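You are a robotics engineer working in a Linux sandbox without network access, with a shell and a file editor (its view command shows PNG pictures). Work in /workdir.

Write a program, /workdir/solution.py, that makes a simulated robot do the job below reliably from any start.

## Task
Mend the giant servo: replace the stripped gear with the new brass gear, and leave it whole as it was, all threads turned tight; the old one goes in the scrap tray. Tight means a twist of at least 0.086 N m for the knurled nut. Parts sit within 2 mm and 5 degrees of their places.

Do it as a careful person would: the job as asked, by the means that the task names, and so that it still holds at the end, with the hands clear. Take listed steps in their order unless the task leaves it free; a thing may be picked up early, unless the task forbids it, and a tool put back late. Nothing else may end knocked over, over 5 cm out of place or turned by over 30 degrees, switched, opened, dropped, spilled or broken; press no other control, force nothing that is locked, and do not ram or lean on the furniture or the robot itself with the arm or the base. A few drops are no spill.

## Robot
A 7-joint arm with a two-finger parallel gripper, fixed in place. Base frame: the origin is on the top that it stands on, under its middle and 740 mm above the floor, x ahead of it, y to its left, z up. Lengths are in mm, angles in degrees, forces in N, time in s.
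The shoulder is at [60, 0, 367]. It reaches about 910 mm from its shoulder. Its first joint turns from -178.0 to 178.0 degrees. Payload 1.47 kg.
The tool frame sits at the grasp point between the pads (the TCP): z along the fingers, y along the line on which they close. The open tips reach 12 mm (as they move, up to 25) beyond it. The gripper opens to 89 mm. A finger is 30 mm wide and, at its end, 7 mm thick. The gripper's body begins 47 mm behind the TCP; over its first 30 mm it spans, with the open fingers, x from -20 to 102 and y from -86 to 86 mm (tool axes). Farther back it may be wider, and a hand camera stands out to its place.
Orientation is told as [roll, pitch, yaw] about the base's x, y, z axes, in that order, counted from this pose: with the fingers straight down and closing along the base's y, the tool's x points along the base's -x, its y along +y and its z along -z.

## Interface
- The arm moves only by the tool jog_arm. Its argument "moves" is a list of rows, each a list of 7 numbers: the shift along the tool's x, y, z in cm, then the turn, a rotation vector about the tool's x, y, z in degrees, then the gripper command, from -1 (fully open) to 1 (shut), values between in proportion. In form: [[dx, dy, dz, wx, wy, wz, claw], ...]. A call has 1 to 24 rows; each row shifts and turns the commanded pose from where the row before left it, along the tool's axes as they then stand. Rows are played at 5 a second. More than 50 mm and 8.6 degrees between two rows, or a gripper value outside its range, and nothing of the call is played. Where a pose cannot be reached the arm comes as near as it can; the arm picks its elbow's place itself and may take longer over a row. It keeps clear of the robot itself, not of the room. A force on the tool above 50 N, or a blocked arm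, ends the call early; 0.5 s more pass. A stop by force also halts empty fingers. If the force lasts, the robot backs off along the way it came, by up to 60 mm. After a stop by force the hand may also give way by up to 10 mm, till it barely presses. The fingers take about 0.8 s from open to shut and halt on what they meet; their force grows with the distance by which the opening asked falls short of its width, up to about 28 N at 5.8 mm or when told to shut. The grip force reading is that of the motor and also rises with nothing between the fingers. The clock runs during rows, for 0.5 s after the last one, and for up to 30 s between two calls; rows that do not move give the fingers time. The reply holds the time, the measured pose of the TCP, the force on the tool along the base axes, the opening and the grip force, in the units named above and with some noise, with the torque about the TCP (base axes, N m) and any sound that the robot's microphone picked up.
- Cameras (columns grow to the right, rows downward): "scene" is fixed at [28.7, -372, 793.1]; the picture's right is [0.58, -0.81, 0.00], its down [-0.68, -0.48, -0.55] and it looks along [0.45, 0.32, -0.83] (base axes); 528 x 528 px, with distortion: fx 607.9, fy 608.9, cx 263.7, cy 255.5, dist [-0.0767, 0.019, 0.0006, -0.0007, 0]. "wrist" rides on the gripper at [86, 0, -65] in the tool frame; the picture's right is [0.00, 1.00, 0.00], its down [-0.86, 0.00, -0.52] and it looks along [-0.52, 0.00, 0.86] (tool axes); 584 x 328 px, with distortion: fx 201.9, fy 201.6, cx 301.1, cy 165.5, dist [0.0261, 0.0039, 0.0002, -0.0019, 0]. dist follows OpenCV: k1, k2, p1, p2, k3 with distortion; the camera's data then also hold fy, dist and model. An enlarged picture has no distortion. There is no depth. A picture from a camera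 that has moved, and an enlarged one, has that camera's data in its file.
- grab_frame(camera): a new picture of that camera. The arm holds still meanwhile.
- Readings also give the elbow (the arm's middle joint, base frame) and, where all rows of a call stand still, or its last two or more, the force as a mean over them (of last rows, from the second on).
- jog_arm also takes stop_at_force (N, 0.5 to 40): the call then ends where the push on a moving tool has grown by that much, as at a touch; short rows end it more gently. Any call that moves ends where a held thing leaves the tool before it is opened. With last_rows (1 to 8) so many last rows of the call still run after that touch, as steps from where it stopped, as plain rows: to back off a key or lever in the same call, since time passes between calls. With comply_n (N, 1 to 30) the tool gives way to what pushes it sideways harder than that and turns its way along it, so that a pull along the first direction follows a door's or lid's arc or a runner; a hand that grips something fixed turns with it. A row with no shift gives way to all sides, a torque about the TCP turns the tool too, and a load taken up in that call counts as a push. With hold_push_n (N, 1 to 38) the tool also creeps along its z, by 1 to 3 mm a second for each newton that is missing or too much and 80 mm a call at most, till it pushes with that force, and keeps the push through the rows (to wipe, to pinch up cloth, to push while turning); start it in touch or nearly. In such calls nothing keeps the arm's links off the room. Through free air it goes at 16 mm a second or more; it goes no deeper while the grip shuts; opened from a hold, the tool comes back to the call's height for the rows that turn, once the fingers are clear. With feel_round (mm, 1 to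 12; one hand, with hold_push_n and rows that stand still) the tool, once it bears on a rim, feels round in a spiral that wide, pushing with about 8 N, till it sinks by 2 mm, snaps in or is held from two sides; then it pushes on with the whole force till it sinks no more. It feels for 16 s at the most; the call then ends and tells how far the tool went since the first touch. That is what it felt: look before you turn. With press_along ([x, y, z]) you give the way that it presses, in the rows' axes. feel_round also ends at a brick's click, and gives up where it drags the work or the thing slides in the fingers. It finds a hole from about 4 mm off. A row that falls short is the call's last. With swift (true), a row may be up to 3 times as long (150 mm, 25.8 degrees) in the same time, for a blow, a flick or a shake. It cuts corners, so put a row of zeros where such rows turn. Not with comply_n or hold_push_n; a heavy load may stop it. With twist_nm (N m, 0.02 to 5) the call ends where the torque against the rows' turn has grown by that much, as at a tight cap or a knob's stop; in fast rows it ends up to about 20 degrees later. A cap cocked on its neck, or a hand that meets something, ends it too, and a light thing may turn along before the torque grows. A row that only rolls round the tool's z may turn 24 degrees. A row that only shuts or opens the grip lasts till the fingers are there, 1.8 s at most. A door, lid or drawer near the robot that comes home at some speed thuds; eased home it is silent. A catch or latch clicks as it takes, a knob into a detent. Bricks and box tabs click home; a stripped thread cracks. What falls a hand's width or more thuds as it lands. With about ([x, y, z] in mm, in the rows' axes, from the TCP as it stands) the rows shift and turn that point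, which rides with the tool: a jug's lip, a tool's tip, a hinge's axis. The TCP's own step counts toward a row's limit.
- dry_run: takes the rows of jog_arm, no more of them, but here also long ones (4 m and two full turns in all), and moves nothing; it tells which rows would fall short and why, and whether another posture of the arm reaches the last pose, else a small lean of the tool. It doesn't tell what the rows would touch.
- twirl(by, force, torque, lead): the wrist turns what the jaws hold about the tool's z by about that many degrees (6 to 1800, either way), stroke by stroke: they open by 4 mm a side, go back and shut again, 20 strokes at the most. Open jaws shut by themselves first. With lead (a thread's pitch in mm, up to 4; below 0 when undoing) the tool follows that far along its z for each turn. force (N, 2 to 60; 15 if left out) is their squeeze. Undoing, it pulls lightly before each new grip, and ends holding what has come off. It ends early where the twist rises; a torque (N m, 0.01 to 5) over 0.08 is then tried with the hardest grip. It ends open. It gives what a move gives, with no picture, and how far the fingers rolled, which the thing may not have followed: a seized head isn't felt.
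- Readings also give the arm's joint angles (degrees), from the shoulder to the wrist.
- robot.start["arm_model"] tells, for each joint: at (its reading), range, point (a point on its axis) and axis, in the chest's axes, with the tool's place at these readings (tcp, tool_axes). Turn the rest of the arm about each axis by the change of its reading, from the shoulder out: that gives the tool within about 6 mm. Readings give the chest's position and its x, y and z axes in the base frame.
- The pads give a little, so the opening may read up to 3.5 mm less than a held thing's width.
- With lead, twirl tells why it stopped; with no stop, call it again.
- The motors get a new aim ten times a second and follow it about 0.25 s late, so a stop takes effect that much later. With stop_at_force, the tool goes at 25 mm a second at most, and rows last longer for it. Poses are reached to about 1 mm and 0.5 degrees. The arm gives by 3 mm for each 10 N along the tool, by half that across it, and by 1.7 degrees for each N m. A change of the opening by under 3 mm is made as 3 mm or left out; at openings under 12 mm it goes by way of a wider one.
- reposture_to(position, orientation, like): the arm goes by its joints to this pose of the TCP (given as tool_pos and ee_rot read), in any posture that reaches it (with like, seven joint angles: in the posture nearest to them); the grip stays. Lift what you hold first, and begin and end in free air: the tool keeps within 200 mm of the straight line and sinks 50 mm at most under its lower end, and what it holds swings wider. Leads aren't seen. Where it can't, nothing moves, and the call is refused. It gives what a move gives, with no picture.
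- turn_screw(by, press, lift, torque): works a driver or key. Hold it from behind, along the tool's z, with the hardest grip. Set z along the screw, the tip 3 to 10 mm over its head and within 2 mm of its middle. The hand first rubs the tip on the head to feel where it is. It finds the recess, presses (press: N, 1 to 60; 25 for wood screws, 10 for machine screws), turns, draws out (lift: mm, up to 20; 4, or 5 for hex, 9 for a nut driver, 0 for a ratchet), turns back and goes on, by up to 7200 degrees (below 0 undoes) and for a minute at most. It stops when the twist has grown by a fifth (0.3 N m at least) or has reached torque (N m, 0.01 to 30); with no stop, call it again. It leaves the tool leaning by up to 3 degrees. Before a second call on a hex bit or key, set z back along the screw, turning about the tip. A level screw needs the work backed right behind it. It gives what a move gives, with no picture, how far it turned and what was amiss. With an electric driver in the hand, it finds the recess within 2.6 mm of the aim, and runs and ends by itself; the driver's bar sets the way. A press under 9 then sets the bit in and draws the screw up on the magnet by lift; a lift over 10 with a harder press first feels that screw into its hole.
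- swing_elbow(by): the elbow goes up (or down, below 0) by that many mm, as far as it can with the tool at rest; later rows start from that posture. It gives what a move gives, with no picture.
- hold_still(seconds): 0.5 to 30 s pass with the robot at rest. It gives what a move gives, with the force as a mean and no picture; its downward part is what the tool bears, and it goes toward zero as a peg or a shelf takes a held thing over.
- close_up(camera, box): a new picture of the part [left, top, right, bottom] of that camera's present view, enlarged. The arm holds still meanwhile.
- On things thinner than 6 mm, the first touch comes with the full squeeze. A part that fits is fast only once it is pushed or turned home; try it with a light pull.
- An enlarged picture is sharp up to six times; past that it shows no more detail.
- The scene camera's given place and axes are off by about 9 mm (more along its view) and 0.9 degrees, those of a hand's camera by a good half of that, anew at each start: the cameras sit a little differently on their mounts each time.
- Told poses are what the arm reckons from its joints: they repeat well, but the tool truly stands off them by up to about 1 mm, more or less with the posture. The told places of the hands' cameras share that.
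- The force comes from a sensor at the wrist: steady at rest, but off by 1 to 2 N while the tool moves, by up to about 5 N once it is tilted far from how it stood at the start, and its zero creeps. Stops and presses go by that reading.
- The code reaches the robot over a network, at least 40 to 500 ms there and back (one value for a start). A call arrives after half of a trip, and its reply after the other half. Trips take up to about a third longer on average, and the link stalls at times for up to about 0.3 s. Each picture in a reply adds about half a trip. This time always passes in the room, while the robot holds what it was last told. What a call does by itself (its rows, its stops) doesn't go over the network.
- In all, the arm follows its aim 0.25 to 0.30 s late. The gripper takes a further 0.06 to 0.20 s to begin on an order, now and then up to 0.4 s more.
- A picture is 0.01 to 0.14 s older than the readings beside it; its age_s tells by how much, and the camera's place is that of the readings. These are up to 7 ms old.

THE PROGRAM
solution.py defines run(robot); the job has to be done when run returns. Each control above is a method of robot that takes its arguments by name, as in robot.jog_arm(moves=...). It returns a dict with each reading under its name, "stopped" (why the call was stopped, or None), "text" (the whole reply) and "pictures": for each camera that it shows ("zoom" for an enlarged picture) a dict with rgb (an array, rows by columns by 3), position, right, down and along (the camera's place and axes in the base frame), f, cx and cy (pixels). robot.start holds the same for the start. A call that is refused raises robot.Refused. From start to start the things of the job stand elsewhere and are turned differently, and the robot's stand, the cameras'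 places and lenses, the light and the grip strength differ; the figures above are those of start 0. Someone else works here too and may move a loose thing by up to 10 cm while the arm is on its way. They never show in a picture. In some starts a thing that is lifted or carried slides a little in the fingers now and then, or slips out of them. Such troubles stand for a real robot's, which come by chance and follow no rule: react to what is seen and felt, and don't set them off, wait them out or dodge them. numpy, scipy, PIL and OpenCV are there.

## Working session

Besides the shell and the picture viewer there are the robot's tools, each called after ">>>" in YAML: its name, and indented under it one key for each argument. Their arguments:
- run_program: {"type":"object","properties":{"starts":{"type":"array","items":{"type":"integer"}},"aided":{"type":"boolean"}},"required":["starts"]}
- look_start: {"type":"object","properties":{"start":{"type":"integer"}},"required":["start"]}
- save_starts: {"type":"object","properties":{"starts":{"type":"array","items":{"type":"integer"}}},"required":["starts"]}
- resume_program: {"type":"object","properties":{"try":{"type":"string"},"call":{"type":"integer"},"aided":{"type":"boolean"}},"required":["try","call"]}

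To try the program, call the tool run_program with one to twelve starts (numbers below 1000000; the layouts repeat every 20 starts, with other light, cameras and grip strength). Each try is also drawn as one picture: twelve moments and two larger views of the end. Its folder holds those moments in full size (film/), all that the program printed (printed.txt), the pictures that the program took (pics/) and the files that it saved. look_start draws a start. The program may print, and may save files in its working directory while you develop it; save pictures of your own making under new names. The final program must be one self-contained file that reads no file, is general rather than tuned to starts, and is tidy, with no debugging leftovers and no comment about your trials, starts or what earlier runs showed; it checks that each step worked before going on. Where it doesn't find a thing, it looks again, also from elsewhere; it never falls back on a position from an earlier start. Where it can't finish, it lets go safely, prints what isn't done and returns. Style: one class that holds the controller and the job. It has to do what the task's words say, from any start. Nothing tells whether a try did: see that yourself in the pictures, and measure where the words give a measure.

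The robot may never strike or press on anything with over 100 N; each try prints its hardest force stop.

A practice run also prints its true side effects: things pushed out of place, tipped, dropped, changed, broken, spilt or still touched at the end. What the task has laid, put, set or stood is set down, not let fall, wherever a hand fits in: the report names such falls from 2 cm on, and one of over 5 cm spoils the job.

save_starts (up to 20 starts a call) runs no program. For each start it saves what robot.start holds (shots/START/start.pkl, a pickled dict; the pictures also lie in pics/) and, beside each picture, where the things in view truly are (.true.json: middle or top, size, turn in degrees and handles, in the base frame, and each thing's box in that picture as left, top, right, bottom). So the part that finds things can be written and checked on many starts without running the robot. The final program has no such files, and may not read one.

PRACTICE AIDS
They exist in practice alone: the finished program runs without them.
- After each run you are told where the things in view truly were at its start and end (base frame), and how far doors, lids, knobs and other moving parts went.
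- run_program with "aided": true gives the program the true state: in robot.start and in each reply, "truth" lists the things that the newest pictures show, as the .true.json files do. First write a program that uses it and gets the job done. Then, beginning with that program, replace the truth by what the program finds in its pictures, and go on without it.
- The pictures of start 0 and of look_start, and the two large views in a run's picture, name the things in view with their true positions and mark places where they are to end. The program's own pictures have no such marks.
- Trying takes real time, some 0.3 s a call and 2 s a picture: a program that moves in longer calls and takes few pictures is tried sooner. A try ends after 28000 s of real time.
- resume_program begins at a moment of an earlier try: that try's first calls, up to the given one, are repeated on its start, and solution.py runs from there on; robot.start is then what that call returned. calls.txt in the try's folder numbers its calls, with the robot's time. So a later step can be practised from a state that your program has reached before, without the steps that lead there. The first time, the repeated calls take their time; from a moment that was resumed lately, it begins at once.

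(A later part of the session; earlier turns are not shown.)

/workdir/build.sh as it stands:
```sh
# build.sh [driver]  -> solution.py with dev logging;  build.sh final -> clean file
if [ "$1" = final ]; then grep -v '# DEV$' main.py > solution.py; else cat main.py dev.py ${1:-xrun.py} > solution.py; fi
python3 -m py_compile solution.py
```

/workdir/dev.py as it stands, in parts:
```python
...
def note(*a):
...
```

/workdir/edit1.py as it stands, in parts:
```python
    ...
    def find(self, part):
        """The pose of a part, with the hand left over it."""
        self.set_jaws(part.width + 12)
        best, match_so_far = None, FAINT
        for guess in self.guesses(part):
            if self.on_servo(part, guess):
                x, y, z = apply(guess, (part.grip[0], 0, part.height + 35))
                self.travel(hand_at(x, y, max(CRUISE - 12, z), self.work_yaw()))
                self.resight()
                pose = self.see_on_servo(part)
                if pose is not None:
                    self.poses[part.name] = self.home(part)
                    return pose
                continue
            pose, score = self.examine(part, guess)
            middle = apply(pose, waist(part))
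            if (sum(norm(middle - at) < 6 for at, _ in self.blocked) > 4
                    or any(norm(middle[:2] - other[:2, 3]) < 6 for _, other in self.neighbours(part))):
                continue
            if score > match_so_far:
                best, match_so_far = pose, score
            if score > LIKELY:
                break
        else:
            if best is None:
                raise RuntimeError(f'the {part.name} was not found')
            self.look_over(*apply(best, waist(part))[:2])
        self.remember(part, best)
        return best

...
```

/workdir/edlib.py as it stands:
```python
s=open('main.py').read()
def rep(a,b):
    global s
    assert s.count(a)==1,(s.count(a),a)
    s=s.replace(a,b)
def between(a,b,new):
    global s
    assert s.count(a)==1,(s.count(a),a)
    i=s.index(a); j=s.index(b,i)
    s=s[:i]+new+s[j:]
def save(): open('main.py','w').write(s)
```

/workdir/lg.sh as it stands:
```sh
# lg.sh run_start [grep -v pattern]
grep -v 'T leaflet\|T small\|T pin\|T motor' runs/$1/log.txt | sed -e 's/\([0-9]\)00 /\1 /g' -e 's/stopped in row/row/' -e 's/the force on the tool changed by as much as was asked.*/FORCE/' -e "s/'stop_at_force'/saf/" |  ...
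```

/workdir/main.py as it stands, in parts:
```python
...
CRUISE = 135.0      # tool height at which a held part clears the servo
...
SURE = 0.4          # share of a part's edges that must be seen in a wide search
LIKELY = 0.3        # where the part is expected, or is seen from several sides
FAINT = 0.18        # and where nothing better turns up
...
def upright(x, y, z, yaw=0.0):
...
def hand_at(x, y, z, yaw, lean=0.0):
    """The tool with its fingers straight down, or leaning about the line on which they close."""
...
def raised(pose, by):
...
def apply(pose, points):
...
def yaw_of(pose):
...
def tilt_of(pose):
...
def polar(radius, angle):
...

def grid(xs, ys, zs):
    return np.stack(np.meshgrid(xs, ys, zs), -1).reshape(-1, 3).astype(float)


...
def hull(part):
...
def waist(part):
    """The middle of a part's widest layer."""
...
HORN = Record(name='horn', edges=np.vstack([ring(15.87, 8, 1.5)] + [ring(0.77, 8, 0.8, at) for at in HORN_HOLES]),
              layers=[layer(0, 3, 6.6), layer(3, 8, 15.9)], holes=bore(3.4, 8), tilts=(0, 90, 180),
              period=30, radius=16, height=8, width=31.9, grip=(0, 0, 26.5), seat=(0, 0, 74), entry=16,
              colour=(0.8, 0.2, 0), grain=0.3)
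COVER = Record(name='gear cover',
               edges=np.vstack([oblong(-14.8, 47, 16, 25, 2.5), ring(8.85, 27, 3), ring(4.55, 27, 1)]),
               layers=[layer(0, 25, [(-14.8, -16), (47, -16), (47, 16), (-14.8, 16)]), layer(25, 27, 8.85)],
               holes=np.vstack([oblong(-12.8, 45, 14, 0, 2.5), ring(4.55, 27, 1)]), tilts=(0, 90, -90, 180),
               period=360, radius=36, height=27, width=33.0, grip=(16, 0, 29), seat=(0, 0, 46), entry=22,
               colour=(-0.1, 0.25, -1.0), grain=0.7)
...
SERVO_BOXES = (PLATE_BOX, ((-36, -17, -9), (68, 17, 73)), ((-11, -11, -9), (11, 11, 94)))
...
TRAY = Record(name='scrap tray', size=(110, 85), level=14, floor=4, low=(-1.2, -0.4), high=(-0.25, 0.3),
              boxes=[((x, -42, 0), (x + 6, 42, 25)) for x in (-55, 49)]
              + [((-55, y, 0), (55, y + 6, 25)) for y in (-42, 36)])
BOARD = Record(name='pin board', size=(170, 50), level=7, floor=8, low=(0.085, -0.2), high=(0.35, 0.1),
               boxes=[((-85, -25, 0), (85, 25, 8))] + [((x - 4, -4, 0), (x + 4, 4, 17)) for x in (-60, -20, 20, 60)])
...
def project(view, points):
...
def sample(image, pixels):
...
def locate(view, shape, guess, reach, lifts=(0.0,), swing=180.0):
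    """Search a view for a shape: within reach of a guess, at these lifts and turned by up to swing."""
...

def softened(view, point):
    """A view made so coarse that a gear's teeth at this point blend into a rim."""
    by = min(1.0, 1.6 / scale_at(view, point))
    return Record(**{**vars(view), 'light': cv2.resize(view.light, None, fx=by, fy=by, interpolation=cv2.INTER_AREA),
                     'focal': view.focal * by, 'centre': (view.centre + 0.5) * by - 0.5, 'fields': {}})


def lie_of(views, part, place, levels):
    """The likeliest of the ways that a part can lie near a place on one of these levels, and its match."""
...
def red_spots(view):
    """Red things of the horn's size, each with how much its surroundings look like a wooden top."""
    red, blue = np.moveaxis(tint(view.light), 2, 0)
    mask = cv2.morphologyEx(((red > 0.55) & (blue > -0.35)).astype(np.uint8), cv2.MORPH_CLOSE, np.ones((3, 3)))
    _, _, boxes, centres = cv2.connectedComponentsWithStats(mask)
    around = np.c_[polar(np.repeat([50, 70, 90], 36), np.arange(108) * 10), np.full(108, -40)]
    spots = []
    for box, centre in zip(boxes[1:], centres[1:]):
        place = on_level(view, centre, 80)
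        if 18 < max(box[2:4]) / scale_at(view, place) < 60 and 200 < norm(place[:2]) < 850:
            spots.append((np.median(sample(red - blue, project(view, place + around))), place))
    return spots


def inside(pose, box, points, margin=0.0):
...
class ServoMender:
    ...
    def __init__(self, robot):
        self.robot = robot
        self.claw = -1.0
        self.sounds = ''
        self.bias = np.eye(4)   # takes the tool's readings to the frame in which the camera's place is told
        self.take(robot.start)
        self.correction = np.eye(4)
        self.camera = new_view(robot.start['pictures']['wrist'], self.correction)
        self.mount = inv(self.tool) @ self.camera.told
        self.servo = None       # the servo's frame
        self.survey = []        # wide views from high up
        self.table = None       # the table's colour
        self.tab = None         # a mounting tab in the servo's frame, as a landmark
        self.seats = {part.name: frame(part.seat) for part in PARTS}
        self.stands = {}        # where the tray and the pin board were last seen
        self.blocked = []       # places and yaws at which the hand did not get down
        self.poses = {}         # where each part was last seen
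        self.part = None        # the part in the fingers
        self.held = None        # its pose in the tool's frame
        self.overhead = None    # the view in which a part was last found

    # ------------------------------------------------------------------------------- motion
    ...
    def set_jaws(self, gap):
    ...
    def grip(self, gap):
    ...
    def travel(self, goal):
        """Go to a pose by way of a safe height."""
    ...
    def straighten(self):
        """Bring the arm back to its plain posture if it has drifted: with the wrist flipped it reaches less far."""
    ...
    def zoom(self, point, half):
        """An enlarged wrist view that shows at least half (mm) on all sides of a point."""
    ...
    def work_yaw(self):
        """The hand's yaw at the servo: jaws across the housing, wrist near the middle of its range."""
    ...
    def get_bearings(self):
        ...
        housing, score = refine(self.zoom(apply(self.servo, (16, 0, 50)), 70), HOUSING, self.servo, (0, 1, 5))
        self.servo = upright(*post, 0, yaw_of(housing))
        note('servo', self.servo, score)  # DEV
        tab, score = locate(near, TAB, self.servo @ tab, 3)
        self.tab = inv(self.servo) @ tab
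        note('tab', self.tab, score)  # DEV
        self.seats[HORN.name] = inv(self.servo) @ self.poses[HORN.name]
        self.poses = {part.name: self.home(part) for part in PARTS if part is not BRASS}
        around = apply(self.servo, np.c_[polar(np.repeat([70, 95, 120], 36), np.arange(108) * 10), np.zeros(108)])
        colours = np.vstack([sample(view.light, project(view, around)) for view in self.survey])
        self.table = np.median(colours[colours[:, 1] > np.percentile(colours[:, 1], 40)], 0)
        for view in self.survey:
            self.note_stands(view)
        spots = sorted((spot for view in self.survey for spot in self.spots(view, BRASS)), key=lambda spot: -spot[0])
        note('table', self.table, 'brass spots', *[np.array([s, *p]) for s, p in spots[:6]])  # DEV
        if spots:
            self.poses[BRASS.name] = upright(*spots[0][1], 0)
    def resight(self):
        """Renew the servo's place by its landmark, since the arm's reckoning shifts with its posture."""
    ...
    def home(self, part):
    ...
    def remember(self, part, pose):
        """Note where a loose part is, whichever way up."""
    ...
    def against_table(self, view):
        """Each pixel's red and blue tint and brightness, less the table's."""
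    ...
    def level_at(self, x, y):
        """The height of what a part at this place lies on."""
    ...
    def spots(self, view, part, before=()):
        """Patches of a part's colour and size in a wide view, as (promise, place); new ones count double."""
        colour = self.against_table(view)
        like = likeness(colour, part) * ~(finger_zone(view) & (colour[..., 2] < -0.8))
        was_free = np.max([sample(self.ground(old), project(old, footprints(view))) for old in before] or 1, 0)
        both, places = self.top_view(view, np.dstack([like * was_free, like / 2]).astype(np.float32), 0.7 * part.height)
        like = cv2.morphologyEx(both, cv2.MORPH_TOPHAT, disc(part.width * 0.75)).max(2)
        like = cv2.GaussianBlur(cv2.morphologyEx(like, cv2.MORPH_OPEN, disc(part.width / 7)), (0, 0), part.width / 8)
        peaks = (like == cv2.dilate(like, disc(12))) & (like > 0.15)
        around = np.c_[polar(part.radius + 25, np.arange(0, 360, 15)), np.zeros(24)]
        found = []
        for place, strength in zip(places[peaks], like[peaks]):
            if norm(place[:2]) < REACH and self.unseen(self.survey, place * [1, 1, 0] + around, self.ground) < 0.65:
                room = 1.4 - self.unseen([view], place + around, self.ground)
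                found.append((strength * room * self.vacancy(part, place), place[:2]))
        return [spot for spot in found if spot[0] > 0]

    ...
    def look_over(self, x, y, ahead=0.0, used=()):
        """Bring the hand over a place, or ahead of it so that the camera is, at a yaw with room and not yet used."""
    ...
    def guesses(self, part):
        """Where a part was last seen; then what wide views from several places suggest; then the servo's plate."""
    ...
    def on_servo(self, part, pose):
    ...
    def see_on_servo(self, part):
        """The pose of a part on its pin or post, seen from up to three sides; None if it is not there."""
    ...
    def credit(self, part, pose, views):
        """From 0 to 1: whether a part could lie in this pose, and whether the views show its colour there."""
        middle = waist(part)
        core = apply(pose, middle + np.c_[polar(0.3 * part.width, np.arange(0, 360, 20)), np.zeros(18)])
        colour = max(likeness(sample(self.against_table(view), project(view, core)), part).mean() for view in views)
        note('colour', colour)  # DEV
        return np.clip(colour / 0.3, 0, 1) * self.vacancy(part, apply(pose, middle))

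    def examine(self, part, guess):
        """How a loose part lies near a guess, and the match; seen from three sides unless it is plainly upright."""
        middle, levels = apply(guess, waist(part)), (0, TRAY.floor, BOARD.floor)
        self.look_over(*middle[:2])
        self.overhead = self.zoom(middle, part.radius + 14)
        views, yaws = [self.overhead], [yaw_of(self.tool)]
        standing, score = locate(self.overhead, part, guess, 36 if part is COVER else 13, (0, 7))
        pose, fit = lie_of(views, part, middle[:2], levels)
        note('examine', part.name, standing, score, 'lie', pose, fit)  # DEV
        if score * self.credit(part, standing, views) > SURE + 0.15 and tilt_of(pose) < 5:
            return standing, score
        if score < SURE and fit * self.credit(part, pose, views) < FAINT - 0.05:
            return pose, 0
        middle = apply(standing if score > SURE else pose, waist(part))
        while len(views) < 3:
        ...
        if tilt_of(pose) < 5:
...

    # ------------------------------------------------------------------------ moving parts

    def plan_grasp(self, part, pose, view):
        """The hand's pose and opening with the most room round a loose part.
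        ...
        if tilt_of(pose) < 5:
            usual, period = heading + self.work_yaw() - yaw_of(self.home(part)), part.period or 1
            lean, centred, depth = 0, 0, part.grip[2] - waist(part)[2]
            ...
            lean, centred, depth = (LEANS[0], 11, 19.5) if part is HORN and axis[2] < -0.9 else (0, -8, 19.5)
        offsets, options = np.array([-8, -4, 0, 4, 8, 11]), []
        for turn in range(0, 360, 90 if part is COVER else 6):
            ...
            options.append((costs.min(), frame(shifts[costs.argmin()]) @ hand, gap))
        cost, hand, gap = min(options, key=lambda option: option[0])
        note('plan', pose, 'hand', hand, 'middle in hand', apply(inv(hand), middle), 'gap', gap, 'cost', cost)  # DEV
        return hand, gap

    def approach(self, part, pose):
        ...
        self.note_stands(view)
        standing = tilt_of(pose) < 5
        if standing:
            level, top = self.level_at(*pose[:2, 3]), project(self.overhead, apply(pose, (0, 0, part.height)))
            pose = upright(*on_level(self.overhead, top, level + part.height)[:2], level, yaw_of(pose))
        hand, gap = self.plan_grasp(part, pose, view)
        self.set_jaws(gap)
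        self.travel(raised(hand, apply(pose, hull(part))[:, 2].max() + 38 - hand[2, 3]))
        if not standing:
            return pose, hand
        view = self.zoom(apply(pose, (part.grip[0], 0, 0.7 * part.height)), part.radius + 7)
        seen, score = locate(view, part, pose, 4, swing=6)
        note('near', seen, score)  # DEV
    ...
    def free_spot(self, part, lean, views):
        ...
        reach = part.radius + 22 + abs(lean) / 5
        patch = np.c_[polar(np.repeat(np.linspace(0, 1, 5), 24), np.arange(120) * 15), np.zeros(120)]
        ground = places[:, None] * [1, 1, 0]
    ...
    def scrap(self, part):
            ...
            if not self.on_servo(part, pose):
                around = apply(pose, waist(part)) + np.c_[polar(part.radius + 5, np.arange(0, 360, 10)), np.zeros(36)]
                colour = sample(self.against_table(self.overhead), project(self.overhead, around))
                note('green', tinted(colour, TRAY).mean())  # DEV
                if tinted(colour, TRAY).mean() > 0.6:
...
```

```bash
cd /workdir; cat > edit6.py <<'EOF'
from edlib import *
rep('''def softened(view, point):''','''def crossing(sightings, point):
    """Where the lines of sight to a point of a part meet, given (view, the part's pose as seen) for each line."""
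    rows, values = [[0, 0, 0.03]], [0.03 * apply(sightings[0][1], point)[2]]
    for view, pose in sightings:
        ray = apply(pose, point) - view.pose[:3, 3]
        across = np.eye(3) - np.outer(ray, ray) / (ray @ ray)
        rows.extend(across)
        values.extend(across @ view.pose[:3, 3])
    return np.linalg.lstsq(rows, values, rcond=None)[0]


def softened(view, point):''')
between('''    def examine(self, part, guess):''','''    # ------------------------------------------------------------------------ moving parts''','''    def stood(self, part, sightings):
        """The pose of an upright part from sightings of it."""
        x, y, z = crossing(sightings, (0, 0, part.height)) - (0, 0, part.height)
        level = self.level_at(x, y)
        note('stood', np.array([x, y, z]), level, len(sightings))  # DEV
        return upright(x, y, level if abs(z - level) < 2.5 else max(z, 0), yaw_of(sightings[0][1]))

    def examine(self, part, guess):
        """How a loose part lies near a guess, and the match: seen from two sides if plainly upright, else three."""
        middle, levels, views, yaws = apply(guess, waist(part)), (0, TRAY.floor, BOARD.floor), [], []

        def look():
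            self.look_over(*middle[:2], used=yaws)
            yaws.append(yaw_of(self.tool))
            views.append(self.zoom(middle, part.radius + 14))
            return views[-1]

        standing, score = locate(look(), part, guess, 36 if part is COVER else 13, (0, 7))
        pose, fit = lie_of(views, part, middle[:2], levels)
        note('examine', part.name, standing, score, 'lie', pose, fit)  # DEV
        if score < SURE and fit * self.credit(part, pose, views) < FAINT - 0.05:
            return pose, 0
        middle = apply(standing if score > SURE else pose, waist(part))
        if score * self.credit(part, standing, views) > SURE + 0.15 and tilt_of(pose) < 5:
            again, confirmed = locate(look(), part, standing, 7, swing=6)
            if confirmed > SURE:
                return self.stood(part, list(zip(views, (standing, again)))), score
        while len(views) < 3:
            look()
        pose, score = lie_of(views, part, middle[:2], levels)
        note('examine3', part.name, pose, apply(pose, waist(part)), score, np.array(yaws))  # DEV
        if tilt_of(pose) < 5:
            found = sorted(((view, *locate(view, part, pose, 3)) for view in views), key=lambda entry: -entry[2])
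            score = found[0][2] - (SURE - LIKELY)
            pose = self.stood(part, [(view, seen) for view, seen, share in found if share > 0.6 * found[0][2]] or [found[0][:2]])
        return pose, score * self.credit(part, pose, views)

    def find(self, part):
        """The pose of a part, with the hand left over it."""
        self.set_jaws(part.width + 12)
        self.straighten()
        best, lead = None, FAINT
        for guess in self.guesses(part):
            if self.on_servo(part, guess):
                x, y, z = apply(guess, (part.grip[0], 0, part.height + 35))
                self.travel(hand_at(x, y, max(CRUISE - 12, z), self.work_yaw()))
                self.resight()
                pose = self.see_on_servo(part)
                if pose is not None:
                    self.poses[part.name] = self.home(part)
                    return pose
                continue
            pose, score = self.examine(part, guess)
            score /= 1 + sum(norm(apply(pose, waist(part)) - at) < 6 for at, _ in self.blocked) / 8
            if score > lead:
                best, lead = pose, score
            if score > LIKELY:
                break
        else:
            if best is None:
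                raise RuntimeError(f'the {part.name} was not found')
            self.look_over(*apply(best, waist(part))[:2])
        self.remember(part, best)
        return best

''')
rep("""            pose = self.stood(part, [(view, seen) for view, seen, share in found if share > 0.6 * found[0][2]] or [found[0][:2]])
""","""            pose = self.stood(part, [found[0][:2]] + [entry[:2] for entry in found[1:] if entry[2] > LIKELY])
""")
rep('''        self.overhead = None    # the view in which a part was last found
''','')
between('''        standing = tilt_of(pose) < 5
        if standing:''','''        view = self.zoom(apply(pose, (part.grip[0], 0, 0.7 * part.height))''','''        hand, gap = self.plan_grasp(part, pose, view)
        self.set_jaws(gap)
        self.travel(raised(hand, apply(pose, hull(part))[:, 2].max() + 38 - hand[2, 3]))
        sight = np.linspace(apply(pose, waist(part)), (self.tool @ self.mount)[:3, 3], 30)
        if tilt_of(pose) > 5 or inside(self.servo, SERVO_BOXES[1], sight).any():
            return pose, hand
''')
rep('''                around = apply(pose, waist(part)) + np.c_[polar(part.radius + 5, np.arange(0, 360, 10)), np.zeros(36)]
                colour = sample(self.against_table(self.overhead), project(self.overhead, around))
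''','''                middle = apply(pose, waist(part))
                view = self.zoom(middle, part.radius + 14)
                colour = sample(self.against_table(view), project(view, middle + circle(part.radius + 5, 36)))
''')
rep('''def grid(xs, ys, zs):''','''def circle(radii, count):
    """Points on level circles round the origin, so many on each."""
    flat = polar(np.reshape(radii, (-1, 1)), np.arange(count) * 360 / count).reshape(-1, 2)
    return np.c_[flat, np.zeros(len(flat))]


def grid(xs, ys, zs):''')
rep("around = np.c_[polar(np.repeat([50, 70, 90], 36), np.arange(108) * 10), np.full(108, -40)]","around = circle([50, 70, 90], 36) - (0, 0, 40)")
rep("around = apply(self.servo, np.c_[polar(np.repeat([70, 95, 120], 36), np.arange(108) * 10), np.zeros(108)])","around = apply(self.servo, circle([70, 95, 120], 36))")
rep("around = np.c_[polar(part.radius + 25, np.arange(0, 360, 15)), np.zeros(24)]","around = circle(part.radius + 25, 24)")
rep("core = apply(pose, middle + np.c_[polar(0.3 * part.width, np.arange(0, 360, 20)), np.zeros(18)])","core = apply(pose, middle + circle(0.3 * part.width, 18))")
rep("patch = np.c_[polar(np.repeat(np.linspace(0, 1, 5), 24), np.arange(120) * 15), np.zeros(120)]","patch = circle(np.linspace(0, 1, 5), 24)")
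rep("usual, period = heading + self.work_yaw() - yaw_of(self.home(part)), part.period or 1","usual, period = heading + self.work_yaw() - yaw_of(self.home(part)), 360 if part is HORN else part.period or 1")
rep("offsets, options = np.array([-8, -4, 0, 4, 8, 11]), []","offsets, options = np.array([-11, -8, -4, 0, 4, 8, 11]), []")
rep('''        cost, hand, gap = min(options, key=lambda option: option[0])
''','''        cost, hand, gap = min(options, key=lambda option: option[0])
        note('costs', np.array([[round(yaw_of(h)), round(c, 1)] for c, h, _ in options[::1 if part is COVER else 5]]).T)  # DEV
''')
save()
EOF
python3 edit6.py; grep -n overhead main.py; bash build.sh
```

```text
(no output)
```

>>> run_program:
  starts: [97,98,84,85,86,87,88,89,90,91,92,93]
  aided: true

```text
start 97: the program ran to its end; ended at 723 s after 447 calls; force stops 0; side effects: none; picture: runs/033_start97/film.png
truly, at the start (base frame, mm): brass gear middle [401.0, -116.0, 14.0], turned 150.0 degrees; round servo horn middle [364.0, -152.0, 78.0], turned 0.0 degrees; gear cover middle [380.0, -152.0, 60.0], turned 0.0 degrees; knurled nut middle [364.0, -152.0, 87.0], turned 0.0 degrees; scrap tray top [380.0, 48.0, 4.0], turned 0.0 degrees; leaflet middle [406.0, 217.0, 133.0], turned -2.0 degrees; scrap tray middle [380.0, 48.0, 13.0], turned 0.0 degrees; small battery light middle [680.0, -132.0, 50.0], turned 98.0 degrees
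truly, at the end (base frame, mm): round servo horn middle [364.0, -152.0, 78.0], turned 0.0 degrees; gear cover middle [380.0, -152.0, 60.0], turned 0.0 degrees; knurled nut middle [364.0, -152.0, 87.0], turned -127.0 degrees; stripped gear middle [377.0, 47.0, 12.0], turned -90.0 degrees; scrap tray top [380.0, 48.0, 4.0], turned 0.0 degrees; scrap tray middle [380.0, 48.0, 13.0], turned 0.0 degrees; leaflet middle [406.0, 217.0, 133.0], turned -2.0 degrees; pin board middle [170.0, -142.0, 9.0], turned 0.0 degrees; small battery light middle [680.0, -132.0, 50.0], turned 98.0 degrees
Setback: the knurled nut slipped out of the fingers.
Setback: the knurled nut slipped out of the fingers.
The servo is mended.

start 98: the program ran to its end; ended at 845 s after 430 calls; force stops 0; side effects: none; picture: runs/033_start98/film.png
truly, at the start (base frame, mm): brass gear middle [541.0, -172.0, 14.0], turned -160.0 degrees; round servo horn middle [464.0, -152.0, 78.0], turned 0.0 degrees; gear cover middle [480.0, -152.0, 60.0], turned 0.0 degrees; knurled nut middle [464.0, -152.0, 87.0], turned 0.0 degrees; scrap tray top [480.0, 48.0, 4.0], turned 0.0 degrees; pin board middle [270.0, -142.0, 9.0], turned 0.0 degrees
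truly, at the end (base frame, mm): round servo horn middle [464.0, -152.0, 78.0], turned 0.0 degrees; gear cover middle [480.0, -152.0, 60.0], turned 0.0 degrees; knurled nut middle [464.0, -152.0, 87.0], turned -114.0 degrees; stripped gear middle [483.0, 55.0, 14.0], turned -13.0 degrees; scrap tray top [480.0, 48.0, 4.0], turned 0.0 degrees; scrap tray middle [480.0, 48.0, 13.0], turned 0.0 degrees; leaflet middle [469.0, 219.0, 133.0], turned -3.0 degrees; pin board middle [270.0, -142.0, 9.0], turned 0.0 degrees; small battery light middle [780.0, -132.0, 50.0], turned 98.0 degrees
Setback: the stripped gear slipped out of the fingers.
The servo is mended.

start 84: the program ran to its end; ended at 618 s after 395 calls; force stops 0; side effects: none; picture: runs/033_start84/film.png
truly, at the start (base frame, mm): brass gear middle [234.0, -74.0, 8.0], turned 33.0 degrees; round servo horn middle [414.0, -2.0, 78.0], turned 0.0 degrees; gear cover middle [430.0, -2.0, 60.0], turned 0.0 degrees; knurled nut middle [414.0, -2.0, 87.0], turned 0.0 degrees; scrap tray top [430.0, 198.0, 4.0], turned 0.0 degrees; leaflet middle [431.0, 370.0, 133.0], turned 1.0 degrees; scrap tray middle [430.0, 198.0, 13.0], turned 0.0 degrees
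truly, at the end (base frame, mm): round servo horn middle [414.0, -2.0, 78.0], turned 0.0 degrees; gear cover middle [430.0, -2.0, 60.0], turned 0.0 degrees; knurled nut middle [414.0, -2.0, 87.0], turned 105.0 degrees; stripped gear middle [429.0, 200.0, 12.0], turned -90.0 degrees; scrap tray top [430.0, 198.0, 4.0], turned 0.0 degrees; scrap tray middle [430.0, 198.0, 13.0], turned 0.0 degrees; leaflet middle [431.0, 370.0, 133.0], turned 1.0 degrees; pin board middle [220.0, 8.0, 9.0], turned 0.0 degrees; small battery light middle [730.0, 18.0, 50.0], turned 98.0 degrees
The servo is mended.

start 85: the program ran to its end; ended at 53 s after 26 calls; force stops 0; side effects: none; picture: runs/033_start85/film.png
truly, at the start (base frame, mm): brass gear middle [495.0, -21.0, 8.0], turned -89.0 degrees; round servo horn middle [414.0, -102.0, 78.0], turned 0.0 degrees; gear cover middle [430.0, -102.0, 60.0], turned 0.0 degrees; knurled nut middle [414.0, -102.0, 87.0], turned 0.0 degrees; scrap tray top [430.0, 98.0, 4.0], turned 0.0 degrees; leaflet middle [417.0, 261.0, 133.0], turned -1.0 degrees; scrap tray middle [430.0, 98.0, 13.0], turned 0.0 degrees
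truly, at the end (base frame, mm): brass gear middle [495.0, -21.0, 8.0], turned -89.0 degrees; round servo horn middle [414.0, -102.0, 78.0], turned 0.0 degrees; gear cover middle [430.0, -102.0, 60.0], turned 0.0 degrees; knurled nut middle [414.0, -102.0, 87.0], turned 0.0 degrees; scrap tray top [430.0, 98.0, 4.0], turned 0.0 degrees; pin board middle [220.0, -92.0, 9.0], turned 0.0 degrees; scrap tray middle [430.0, 98.0, 13.0], turned 0.0 degrees; small battery light middle [730.0, -82.0, 50.0], turned 98.0 degrees; leaflet middle [417.0, 261.0, 133.0], turned -1.0 degrees
Stopped: the horn could not be measured. Not done: take off the knurled nut, take off the horn, take off the gear cover, take off the output gear, put the stripped gear in the scrap tray, fit the brass gear, fit the output gear, fit the gear cover, fit the horn, fit the knurled nut, see that the stripped gear is in the scrap tray.

start 86: the program ran to its end; ended at 7776 s after 1376 calls; force stops 0; side effects: giant cover on the floor; picture: runs/033_start86/film.png
truly, at the start (base frame, mm): brass gear middle [569.0, -91.0, 8.0], turned -110.0 degrees; round servo horn middle [614.0, 48.0, 78.0], turned 0.0 degrees; gear cover middle [630.0, 48.0, 60.0], turned 0.0 degrees; knurled nut middle [614.0, 48.0, 87.0], turned 0.0 degrees; scrap tray top [630.0, 248.0, 4.0], turned 0.0 degrees; pin board middle [420.0, 58.0, 9.0], turned 0.0 degrees; scrap tray middle [630.0, 248.0, 13.0], turned 0.0 degrees; leaflet middle [603.0, 414.0, 133.0], turned 2.0 degrees
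truly, at the end (base frame, mm): motor gear middle [646.0, 48.0, 54.0], turned 0.0 degrees; brass gear middle [569.0, -91.0, 8.0], turned -110.0 degrees; output gear middle [614.0, 48.0, 65.0], turned 1.0 degrees; round servo horn middle [451.0, 168.0, 4.0], turned -42.0 degrees; knurled nut middle [510.0, 169.0, 6.0], turned 108.0 degrees; stripped gear middle [631.0, 48.0, 57.0], turned 0.0 degrees; scrap tray top [630.0, 248.0, 4.0], turned 0.0 degrees; pin board middle [420.0, 58.0, 9.0], turned 0.0 degrees; scrap tray middle [630.0, 248.0, 13.0], turned 0.0 degrees; leaflet middle [594.0, 435.0, 133.0], turned -5.0 degrees
Setback: the gear cover slipped out of the fingers.
Setback: the gear cover could not be gripped.
Setback: the gear cover could not be gripped.
Setback: the gear cover could not be gripped.
Setback: the gear cover could not be gripped.
Setback: the gear cover could not be gripped.
Setback: the gear cover could not be gripped.
Setback: the gear cover was not found.
Setback: the gear cover could not be gripped.
Setback: the gear cover could not be gripped.
Stopped: the gear cover could not be brought to its place. Not done: take off the gear cover, take off the output gear, put the stripped gear in the scrap tray, fit the brass gear, fit the output gear, fit the gear cover, fit the horn, fit the knurled nut, see that the stripped gear is in the scrap tray.

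start 87: the program ran to its end; ended at 591 s after 390 calls; force stops 0; side effects: none; picture: runs/033_start87/film.png
truly, at the start (base frame, mm): brass gear middle [556.0, 78.0, 8.0], turned -132.0 degrees; round servo horn middle [414.0, -52.0, 78.0], turned 0.0 degrees; gear cover middle [430.0, -52.0, 60.0], turned 0.0 degrees; knurled nut middle [414.0, -52.0, 87.0], turned 0.0 degrees; scrap tray top [430.0, 148.0, 4.0], turned 0.0 degrees; scrap tray middle [430.0, 148.0, 13.0], turned 0.0 degrees; leaflet middle [422.0, 319.0, 133.0], turned 3.0 degrees; pin board middle [220.0, -42.0, 9.0], turned 0.0 degrees
truly, at the end (base frame, mm): round servo horn middle [414.0, -52.0, 78.0], turned 0.0 degrees; gear cover middle [430.0, -52.0, 60.0], turned 0.0 degrees; knurled nut middle [414.0, -52.0, 87.0], turned -21.0 degrees; stripped gear middle [427.0, 147.0, 12.0], turned -90.0 degrees; scrap tray top [430.0, 148.0, 4.0], turned 0.0 degrees; scrap tray middle [430.0, 148.0, 13.0], turned 0.0 degrees; leaflet middle [422.0, 319.0, 133.0], turned 3.0 degrees; pin board middle [220.0, -42.0, 9.0], turned 0.0 degrees; small battery light middle [730.0, -32.0, 50.0], turned 98.0 degrees
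The servo is mended.

start 88: the program ran to its end; ended at 631 s after 401 calls; force stops 0; side effects: none; picture: runs/033_start88/film.png
truly, at the start (base frame, mm): brass gear middle [267.0, -202.0, 16.0], turned 47.0 degrees; round servo horn middle [464.0, -152.0, 78.0], turned 0.0 degrees; gear cover middle [480.0, -152.0, 60.0], turned 0.0 degrees; knurled nut middle [464.0, -152.0, 87.0], turned 0.0 degrees; scrap tray top [385.0, -59.0, 4.0], turned -177.0 degrees; pin board middle [242.0, -185.0, 9.0], turned 3.0 degrees; scrap tray middle [385.0, -59.0, 13.0], turned -177.0 degrees
truly, at the end (base frame, mm): round servo horn middle [464.0, -152.0, 78.0], turned 0.0 degrees; gear cover middle [480.0, -152.0, 60.0], turned 0.0 degrees; knurled nut middle [464.0, -152.0, 87.0], turned 5.0 degrees; stripped gear middle [383.0, -61.0, 12.0], turned -120.0 degrees; scrap tray top [385.0, -59.0, 4.0], turned -177.0 degrees; scrap tray middle [385.0, -59.0, 13.0], turned -177.0 degrees; leaflet middle [443.0, 150.0, 133.0], turned -9.0 degrees; pin board middle [242.0, -185.0, 9.0], turned 3.0 degrees; small battery light middle [780.0, -132.0, 50.0], turned 98.0 degrees
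The servo is mended.

start 89: the program ran to its end; ended at 606 s after 399 calls; force stops 0; side effects: none; picture: runs/033_start89/film.png
truly, at the start (base frame, mm): brass gear middle [475.0, -26.0, 8.0], turned 154.0 degrees; round servo horn middle [414.0, -152.0, 78.0], turned 0.0 degrees; gear cover middle [430.0, -152.0, 60.0], turned 0.0 degrees; knurled nut middle [414.0, -152.0, 87.0], turned 0.0 degrees; scrap tray top [430.0, 48.0, 4.0], turned 0.0 degrees; leaflet middle [418.0, 221.0, 133.0], turned -3.0 degrees; scrap tray middle [430.0, 48.0, 13.0], turned 0.0 degrees
truly, at the end (base frame, mm): round servo horn middle [413.0, -152.0, 78.0], turned -1.0 degrees; gear cover middle [430.0, -152.0, 60.0], turned 0.0 degrees; knurled nut middle [414.0, -152.0, 87.0], turned -132.0 degrees; stripped gear middle [429.0, 48.0, 12.0], turned -90.0 degrees; scrap tray top [430.0, 48.0, 4.0], turned 0.0 degrees; scrap tray middle [430.0, 48.0, 13.0], turned 0.0 degrees; leaflet middle [418.0, 221.0, 133.0], turned -3.0 degrees; pin board middle [220.0, -142.0, 9.0], turned 0.0 degrees; small battery light middle [730.0, -132.0, 50.0], turned 98.0 degrees
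The servo is mended.

start 90: the program ran to its end; ended at 661 s after 417 calls; force stops 0; side effects: none; picture: runs/033_start90/film.png
truly, at the start (base frame, mm): brass gear middle [357.0, -148.0, 8.0], turned -98.0 degrees; round servo horn middle [514.0, -52.0, 78.0], turned 0.0 degrees; gear cover middle [530.0, -52.0, 60.0], turned 0.0 degrees; knurled nut middle [514.0, -52.0, 87.0], turned 0.0 degrees; scrap tray top [530.0, 148.0, 4.0], turned 0.0 degrees; leaflet middle [531.0, 320.0, 133.0], turned 3.0 degrees; scrap tray middle [530.0, 148.0, 13.0], turned 0.0 degrees; pin board middle [320.0, -42.0, 9.0], turned 0.0 degrees
truly, at the end (base frame, mm): round servo horn middle [514.0, -52.0, 78.0], turned 0.0 degrees; gear cover middle [530.0, -52.0, 60.0], turned 0.0 degrees; knurled nut middle [514.0, -52.0, 87.0], turned 143.0 degrees; stripped gear middle [526.0, 149.0, 12.0], turned -75.0 degrees; scrap tray top [530.0, 148.0, 4.0], turned 0.0 degrees; scrap tray middle [530.0, 148.0, 13.0], turned 0.0 degrees; leaflet middle [531.0, 320.0, 133.0], turned 3.0 degrees; pin board middle [320.0, -42.0, 9.0], turned 0.0 degrees; small battery light middle [830.0, -32.0, 50.0], turned 98.0 degrees
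The servo is mended.

start 91: the program ran to its end; ended at 744 s after 462 calls; force stops 0; side effects: none; picture: runs/033_start91/film.png
truly, at the start (base frame, mm): brass gear middle [456.0, -125.0, 8.0], turned 158.0 degrees; round servo horn middle [414.0, -52.0, 78.0], turned 0.0 degrees; gear cover middle [430.0, -52.0, 60.0], turned 0.0 degrees; knurled nut middle [414.0, -52.0, 87.0], turned 0.0 degrees; scrap tray top [430.0, 148.0, 4.0], turned 0.0 degrees; scrap tray middle [430.0, 148.0, 13.0], turned 0.0 degrees; small battery light middle [730.0, -32.0, 50.0], turned 98.0 degrees; pin board middle [220.0, -42.0, 9.0], turned 0.0 degrees; leaflet middle [455.0, 333.0, 133.0], turned -1.0 degrees
truly, at the end (base frame, mm): round servo horn middle [414.0, -52.0, 78.0], turned 0.0 degrees; gear cover middle [430.0, -52.0, 60.0], turned 0.0 degrees; knurled nut middle [414.0, -52.0, 87.0], turned -37.0 degrees; stripped gear middle [429.0, 149.0, 12.0], turned -105.0 degrees; scrap tray top [430.0, 148.0, 4.0], turned 0.0 degrees; scrap tray middle [430.0, 148.0, 13.0], turned 0.0 degrees; leaflet middle [455.0, 333.0, 133.0], turned -1.0 degrees; pin board middle [220.0, -42.0, 9.0], turned 0.0 degrees; small battery light middle [730.0, -32.0, 50.0], turned 98.0 degrees
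Setback: the gear cover did not snap home.
The servo is mended.

start 92: the program ran to its end; ended at 825 s after 448 calls; force stops 0; side effects: none; picture: runs/033_start92/film.png
truly, at the start (base frame, mm): brass gear middle [424.0, -286.0, 8.0], turned -145.0 degrees; round servo horn middle [464.0, -202.0, 78.0], turned 0.0 degrees; gear cover middle [480.0, -202.0, 60.0], turned 0.0 degrees; knurled nut middle [464.0, -202.0, 87.0], turned 0.0 degrees; scrap tray top [480.0, -2.0, 4.0], turned 0.0 degrees; leaflet middle [511.0, 167.0, 133.0], turned 3.0 degrees; scrap tray middle [480.0, -2.0, 13.0], turned 0.0 degrees; pin board middle [270.0, -192.0, 9.0], turned 0.0 degrees
truly, at the end (base frame, mm): round servo horn middle [464.0, -202.0, 78.0], turned -1.0 degrees; gear cover middle [480.0, -202.0, 60.0], turned 0.0 degrees; knurled nut middle [464.0, -202.0, 87.0], turned -21.0 degrees; stripped gear middle [477.0, -2.0, 12.0], turned -75.0 degrees; scrap tray top [480.0, -2.0, 4.0], turned 0.0 degrees; scrap tray middle [480.0, -2.0, 13.0], turned 0.0 degrees; leaflet middle [511.0, 167.0, 133.0], turned 3.0 degrees; pin board middle [270.0, -192.0, 9.0], turned 0.0 degrees; small battery light middle [780.0, -182.0, 50.0], turned 98.0 degrees
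Setback: the gear cover did not snap home.
The servo is mended.

start 93: the program ran to its end; ended at 801 s after 419 calls; force stops 0; side effects: none; picture: runs/033_start93/film.png
truly, at the start (base frame, mm): brass gear middle [-45.0, -590.0, 8.0], turned 96.0 degrees; round servo horn middle [48.0, -614.0, 78.0], turned -90.0 degrees; gear cover middle [48.0, -630.0, 60.0], turned -90.0 degrees; knurled nut middle [48.0, -614.0, 87.0], turned -90.0 degrees; scrap tray top [248.0, -630.0, 4.0], turned -90.0 degrees; leaflet middle [412.0, -622.0, 133.0], turned -87.0 degrees; pin board middle [58.0, -420.0, 9.0], turned -90.0 degrees
truly, at the end (base frame, mm): round servo horn middle [48.0, -614.0, 78.0], turned -91.0 degrees; gear cover middle [48.0, -630.0, 61.0], turned -90.0 degrees; knurled nut middle [48.0, -614.0, 87.0], turned 25.0 degrees; stripped gear middle [247.0, -629.0, 12.0], turned -165.0 degrees; scrap tray top [248.0, -630.0, 4.0], turned -90.0 degrees; scrap tray middle [248.0, -630.0, 13.0], turned -90.0 degrees; leaflet middle [412.0, -622.0, 133.0], turned -87.0 degrees; pin board middle [58.0, -420.0, 9.0], turned -90.0 degrees; small battery light middle [68.0, -930.0, 50.0], turned 8.0 degrees
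Setback: the output gear is not where it was seen.
The servo is mended.
```

```bash
cd /workdir; bash lg.sh 033_start85 200 | sed -e 's/F \[.*gap/gap/' | cut -c1-170; ls runs/033_start85/pics | grep png | tr '\n' ' '
```

```text
        T brass gear [495.0, -21.0, 8.0] -89.0 0
        T round servo horn [414.0, -102.0, 78.0] 0.0 0
        T gear cover [430.0, -102.0, 60.0] 0.0 0
        T knurled nut [414.0, -102.0, 87.0] 0.0 0
        T scrap tray [430.0, 98.0, 13.0] 0.0 0
    #1 9.3 jog 24 {saf: 10} [411.8, 49.9, 292.2] [-0.2, -0.2, 158.8] gap 88.8 0.1 J7 25.5 E 660.0   
    #2 16.2 jog 17 {saf: 10} [434.1, -101.7, 300.0] [0.2, 0.2, 16.8] gap 88.8 0.1 J7 144.2 E 662.9   
    #3 close_up wrist real 13 
horn [405.03 -106.38 80.00 | -0.4 t0.0] 0.605
calib [-0.01, -2.97, 4.95, 0.21, -0.02, -0.01, 404.07, -106.77, -0.43] 1.266
    #4 close_up wrist real 17 
housing [403.28 -106.82 0.00 | -0.6 t0.0] 0.797
    #5 20.2 jog 2  [434.0, -101.7, 300.0] [0.1, -0.3, 41.2] gap 88.8 0.0 J7 120.1 E 664.2   
    #6 grab_frame wrist real 19 
    #7 23.6 jog 11  [433.8, -101.5, 299.6] [-0.1, -0.1, -78.7] gap 88.8 0.0 J7 -113.2 E 663.8   
    #8 grab_frame wrist real 23 
    #9 25.8 jog 5  [433.6, -101.7, 299.6] [-0.1, -0.2, 167.5] gap 88.8 0.1 J7 -2.3 E 663.9   
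    #10 grab_frame wrist real 26 
    #11 28.1 jog 5  [405.2, -107.2, 175.4] [-0.1, -0.1, 179.9] gap 88.8 0.1 J7 -16.8 E 662.9   
    #12 29.4 hol 0 {'seconds': 0.5} [405.1, -107.1, 175.6] [0.0, -0.1, 179.9] gap 88.8 0.1 J7 -16.7 E 663.0   
    #13 close_up wrist real 29 
sight [422.08 -101.98 66.00 | 1.8 t0.0] 0.261
    #14 33.1 jog 2  [404.0, -106.8, 117.2] [0.0, 0.2, 179.3] gap 88.8 0.0 J7 -17.8 E 653.1   
    #15 34.4 hol 0 {'seconds': 0.5} [404.2, -106.9, 117.7] [0.0, 0.4, 179.3] gap 88.8 0.0 J7 -17.8 E 653.1   
    #16 close_up wrist real 38 
sight [423.58 -101.15 70.00 | -9.4 t0.0] 0.242
    #17 38.6 jog 5  [403.7, -106.7, 117.7] [-0.1, 0.1, 79.3] gap 88.8 0.0 J7 80.8 E 653.0   
    #18 39.9 hol 0 {'seconds': 0.5} [403.7, -106.7, 117.5] [-0.1, 0.1, 79.3] gap 88.8 0.0 J7 80.6 E 653.0   
    #19 close_up wrist real 45 
sight [413.69 -115.04 74.00 | -0.2 t0.0] 0.473
calib [-0.87, 4.07, 9.37, -0.68, -0.15, -0.16, 416.83, -104.81, -0.15] 2.532
    #20 45.1 jog 9  [404.1, -107.2, 117.6] [0.3, 0.1, -80.4] gap 88.8 0.2 J7 -116.6 E 653.0   
    #21 46.4 hol 0 {'seconds': 0.5} [404.1, -107.1, 117.7] [0.3, 0.1, -80.7] gap 88.8 0.2 J7 -116.3 E 653.0   
    #22 close_up wrist real 55 
sight [411.83 -102.58 74.00 | -0.3 t0.0] 0.721
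calib [1.13, 5.44, 9.6, -0.45, 0.06, -0.54, 414.54, -103.17, 0.22] 4.966
    #23 49.1 jog 5  [403.5, -106.6, 117.4] [0.3, 0.3, 179.1] gap 88.8 0.0 J7 -16.9 E 653.0   
    #24 50.4 hol 0 {'seconds': 0.5} [403.5, -106.6, 117.5] [0.3, 0.3, 179.4] gap 88.8 0.0 J7 -17.2 E 653.0   
    #25 close_up wrist real 60 
sight [414.40 -102.79 74.00 | 0.1 t0.0] 0.764
calib [1.19, 5.4, 9.61, -0.46, 0.06, -0.55, 414.51, -103.1, 0.22] 5.512
GAVE UP the horn could not be measured
    #26 52.6 jog 3  [403.7, -107.1, 195.6] [0.3, 0.5, 179.4] gap 88.8 0.0 J7 -15.4 E 663.9   
000_scene.png 000_wrist.png 005_zoom.png 006_zoom.png 008_wrist.png 011_wrist.png 013_wrist.png 017_zoom.png 021_zoom.png 025_zoom.png 029_zoom.png 033_zoom.png 
```

```bash
cd /workdir; bash lg.sh 033_start86 200 | sed -e 's/F \[.*gap/gap/' > /tmp/l; n=$(grep -n 'SETBACK' /tmp/l | head -1 | cut -d: -f1); sed -n "$((n-16)),$((n+26))p" /tmp/l | grep -v 'close_up\|grab_fr' | cut -c1-190; grep 'T gear cover' /tmp/l | tail -5; grep 'T leaflet' runs/033_start86/log.txt | head; grep '^plan' /tmp/l | cut -c1-150
```

```text
    #119 217.8 jog 1  [631.0, 47.0, 74.7] [0.1, 0.0, 179.8] gap 32.8 27.9 J7 30.4 E 524.9   
    #120 219.6 jog 5  [630.9, 46.7, 99.7] [0.2, 0.0, 179.8] gap 32.8 27.9 J7 29.6 E 537.1 {'heard': 'pop'}  
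        T output gear [614.0, 48.0, 65.0] 1.0 0
        T gear cover [630.0, 48.0, 85.0] 0.0 0
    #121 220.9 jog 2  [630.6, 47.4, 135.5] [0.2, 0.0, 179.8] gap 32.8 27.6 J7 28.4 E 553.1   
        T gear cover [630.0, 48.0, 121.0] 0.0 0
        T gear cover [630.0, 48.0, 120.0] 0.0 0
        T stripped gear [631.0, 48.0, 57.0] 0.0 0
in hand gear cover was [-15.92, -0.08, 28.7] now [-15.51, 0.01, 28.7] yaw 0.115 0.726 full [-17.86, -0.07, 30.05] [0.05, -0.11, 0.66] 0.762
spot [498.99 -35.77 135.00 | -90.3 t180.0] 0.000
    #123 225.3 jog 11  [524.3, -53.5, 134.3] [0.2, -0.1, -107.4] gap 0.0 23.0 J7 -46.7 E 590.2 {'heard': 'thud'} row 9: the held thing left the tool; the commanded pose is n
        T gear cover [625.0, -367.0, -703.0] -107.0 97
    #124 227.1 jog 1  [524.1, -53.6, 134.1] [0.1, 0.0, -107.5] gap 44.8 0.0 J7 -46.7 E 590.2   
        T gear cover [720.0, -294.0, -726.0] 166.0 0
    #125 228.2 jog 1  [524.0, -53.6, 135.3] [0.1, 0.0, -107.5] gap 44.8 0.0 J7 -46.8 E 590.2   
SETBACK the gear cover slipped out of the fingers
    #126 229.8 swi 0 {'by': 200} [524.5, -53.4, 135.1] [0.1, 0.1, -107.5] gap 44.8 0.1 J7 -67.3 E 624.9   
    #127 231.0 jog 1  [524.4, -53.3, 135.0] [0.1, 0.0, -107.5] gap 44.8 0.0 J7 -67.1 E 624.9   
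examine gear cover [556.59 -90.00 7.00 | -0.5 t0.0] 0.191 lie [566.82 -71.75 10.00 | -176.0 t0.0] 0.066
colour 0.388
    #129 253.2 jog 6  [523.6, -52.6, 300.4] [0.2, 0.0, -107.5] gap 44.8 0.1 J7 -78.2 E 659.0   
    #130 255.8 jog 9  [480.5, -68.1, 299.8] [0.1, 0.1, 179.8] gap 44.8 0.0 J7 -14.3 E 663.0   
stands pin board [421.14 55.92 0.00 | 180.0 t0.0]
spots [0.47, 364.89, 37.17] [0.4, 439.89, 35.67] [0.51, 565.89, -300.33] [0.51, 517.89, -336.33] [0.46, 456.39, 158.67] [0.37, 513.39, 157.17]
    #132 259.8 jog 6  [363.6, 36.6, 135.9] [0.1, -0.3, -135.2] gap 44.8 0.0 J7 -47.2 E 662.0   
examine gear cover [360.91 69.24 0.00 | -90.2 t0.0] 0.322 lie [361.69 35.97 2.00 | 90.0 t0.0] 0.256
colour 0.483
colour 0.461
    #134 281.0 jog 6  [361.8, 51.2, 135.6] [-0.2, -0.1, 179.7] gap 44.8 0.1 J7 -3.4 E 661.0   
    #136 284.7 jog 11  [361.6, 51.0, 134.8] [0.1, 0.0, -90.3] gap 44.8 0.0 J7 -89.8 E 661.9   
examine3 gear cover [354.89 56.47 15.00 | -0.0 t90.0] [370.89, 68.97, 15.0] 0.152 [-135.2, 179.7, -90.3]
colour 0.449
    #138 302.5 jog 2  [439.5, 35.2, 134.4] [-0.1, 0.0, -90.3] gap 44.8 0.1 J7 -76.5 E 651.9   
examine gear cover [451.10 71.19 7.00 | -0.1 t0.0] 0.292 lie [396.69 47.97 24.00 | -0.0 t90.0] 0.148
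colour 0.476
colour 0.242
        T gear cover [630.0, 48.0, 85.0] 0.0 0
        T gear cover [630.0, 48.0, 121.0] 0.0 0
        T gear cover [630.0, 48.0, 120.0] 0.0 0
        T gear cover [625.0, -367.0, -703.0] -107.0 97
        T gear cover [720.0, -294.0, -726.0] 166.0 0
        T leaflet [603.0, 414.0, 133.0] 2.000 0
        T leaflet [597.0, 423.0, 133.0] 0.000 0
        T leaflet [595.0, 425.0, 133.0] -1.000 0
        T leaflet [598.0, 441.0, 133.0] -3.000 0
        T leaflet [594.0, 435.0, 133.0] -5.000 0
plan [443.96 32.41 24.00 | 178.0 t90.0] hand [427.25 12.48 43.50 | 88.0 t180.0] middle in hand [-8.0, 0.0, 19.5] gap 74.0 cost 0.546
plan [398.19 56.67 14.00 | 180.0 t90.0] hand [382.19 80.17 33.50 | -90.0 t180.0] middle in hand [-11.0, 0.0, 19.5] gap 74.0 cost 6.274
plan [405.77 335.18 15.00 | 90.0 t90.0] hand [410.27 351.18 34.50 | -0.0 t180.0] middle in hand [-8.0, 0.0, 19.5] gap 74.0 cost 3.005
plan [402.79 84.87 20.00 | 180.0 t90.0] hand [386.79 83.37 39.50 | -90.0 t180.0] middle in hand [-11.0, 0.0, 19.5] gap 74.0 cost 1.866
plan [366.19 56.87 14.00 | -0.0 t90.0] hand [382.19 80.37 33.50 | -90.0 t180.0] middle in hand [-11.0, 0.0, 19.5] gap 74.0 cost 7.487
plan [403.56 82.31 20.00 | 178.0 t90.0] hand [386.85 62.38 39.50 | 88.0 t180.0] middle in hand [-8.0, 0.0, 19.5] gap 74.0 cost 1.847
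plan [445.39 82.07 14.00 | -0.0 t90.0] hand [461.39 80.57 33.50 | -90.0 t180.0] middle in hand [-11.0, 0.0, 19.5] gap 74.0 cost 7.649
plan [367.49 55.87 14.00 | -0.0 t90.0] hand [383.49 79.37 33.50 | -90.0 t180.0] middle in hand [-11.0, 0.0, 19.5] gap 74.0 cost 8.275
```

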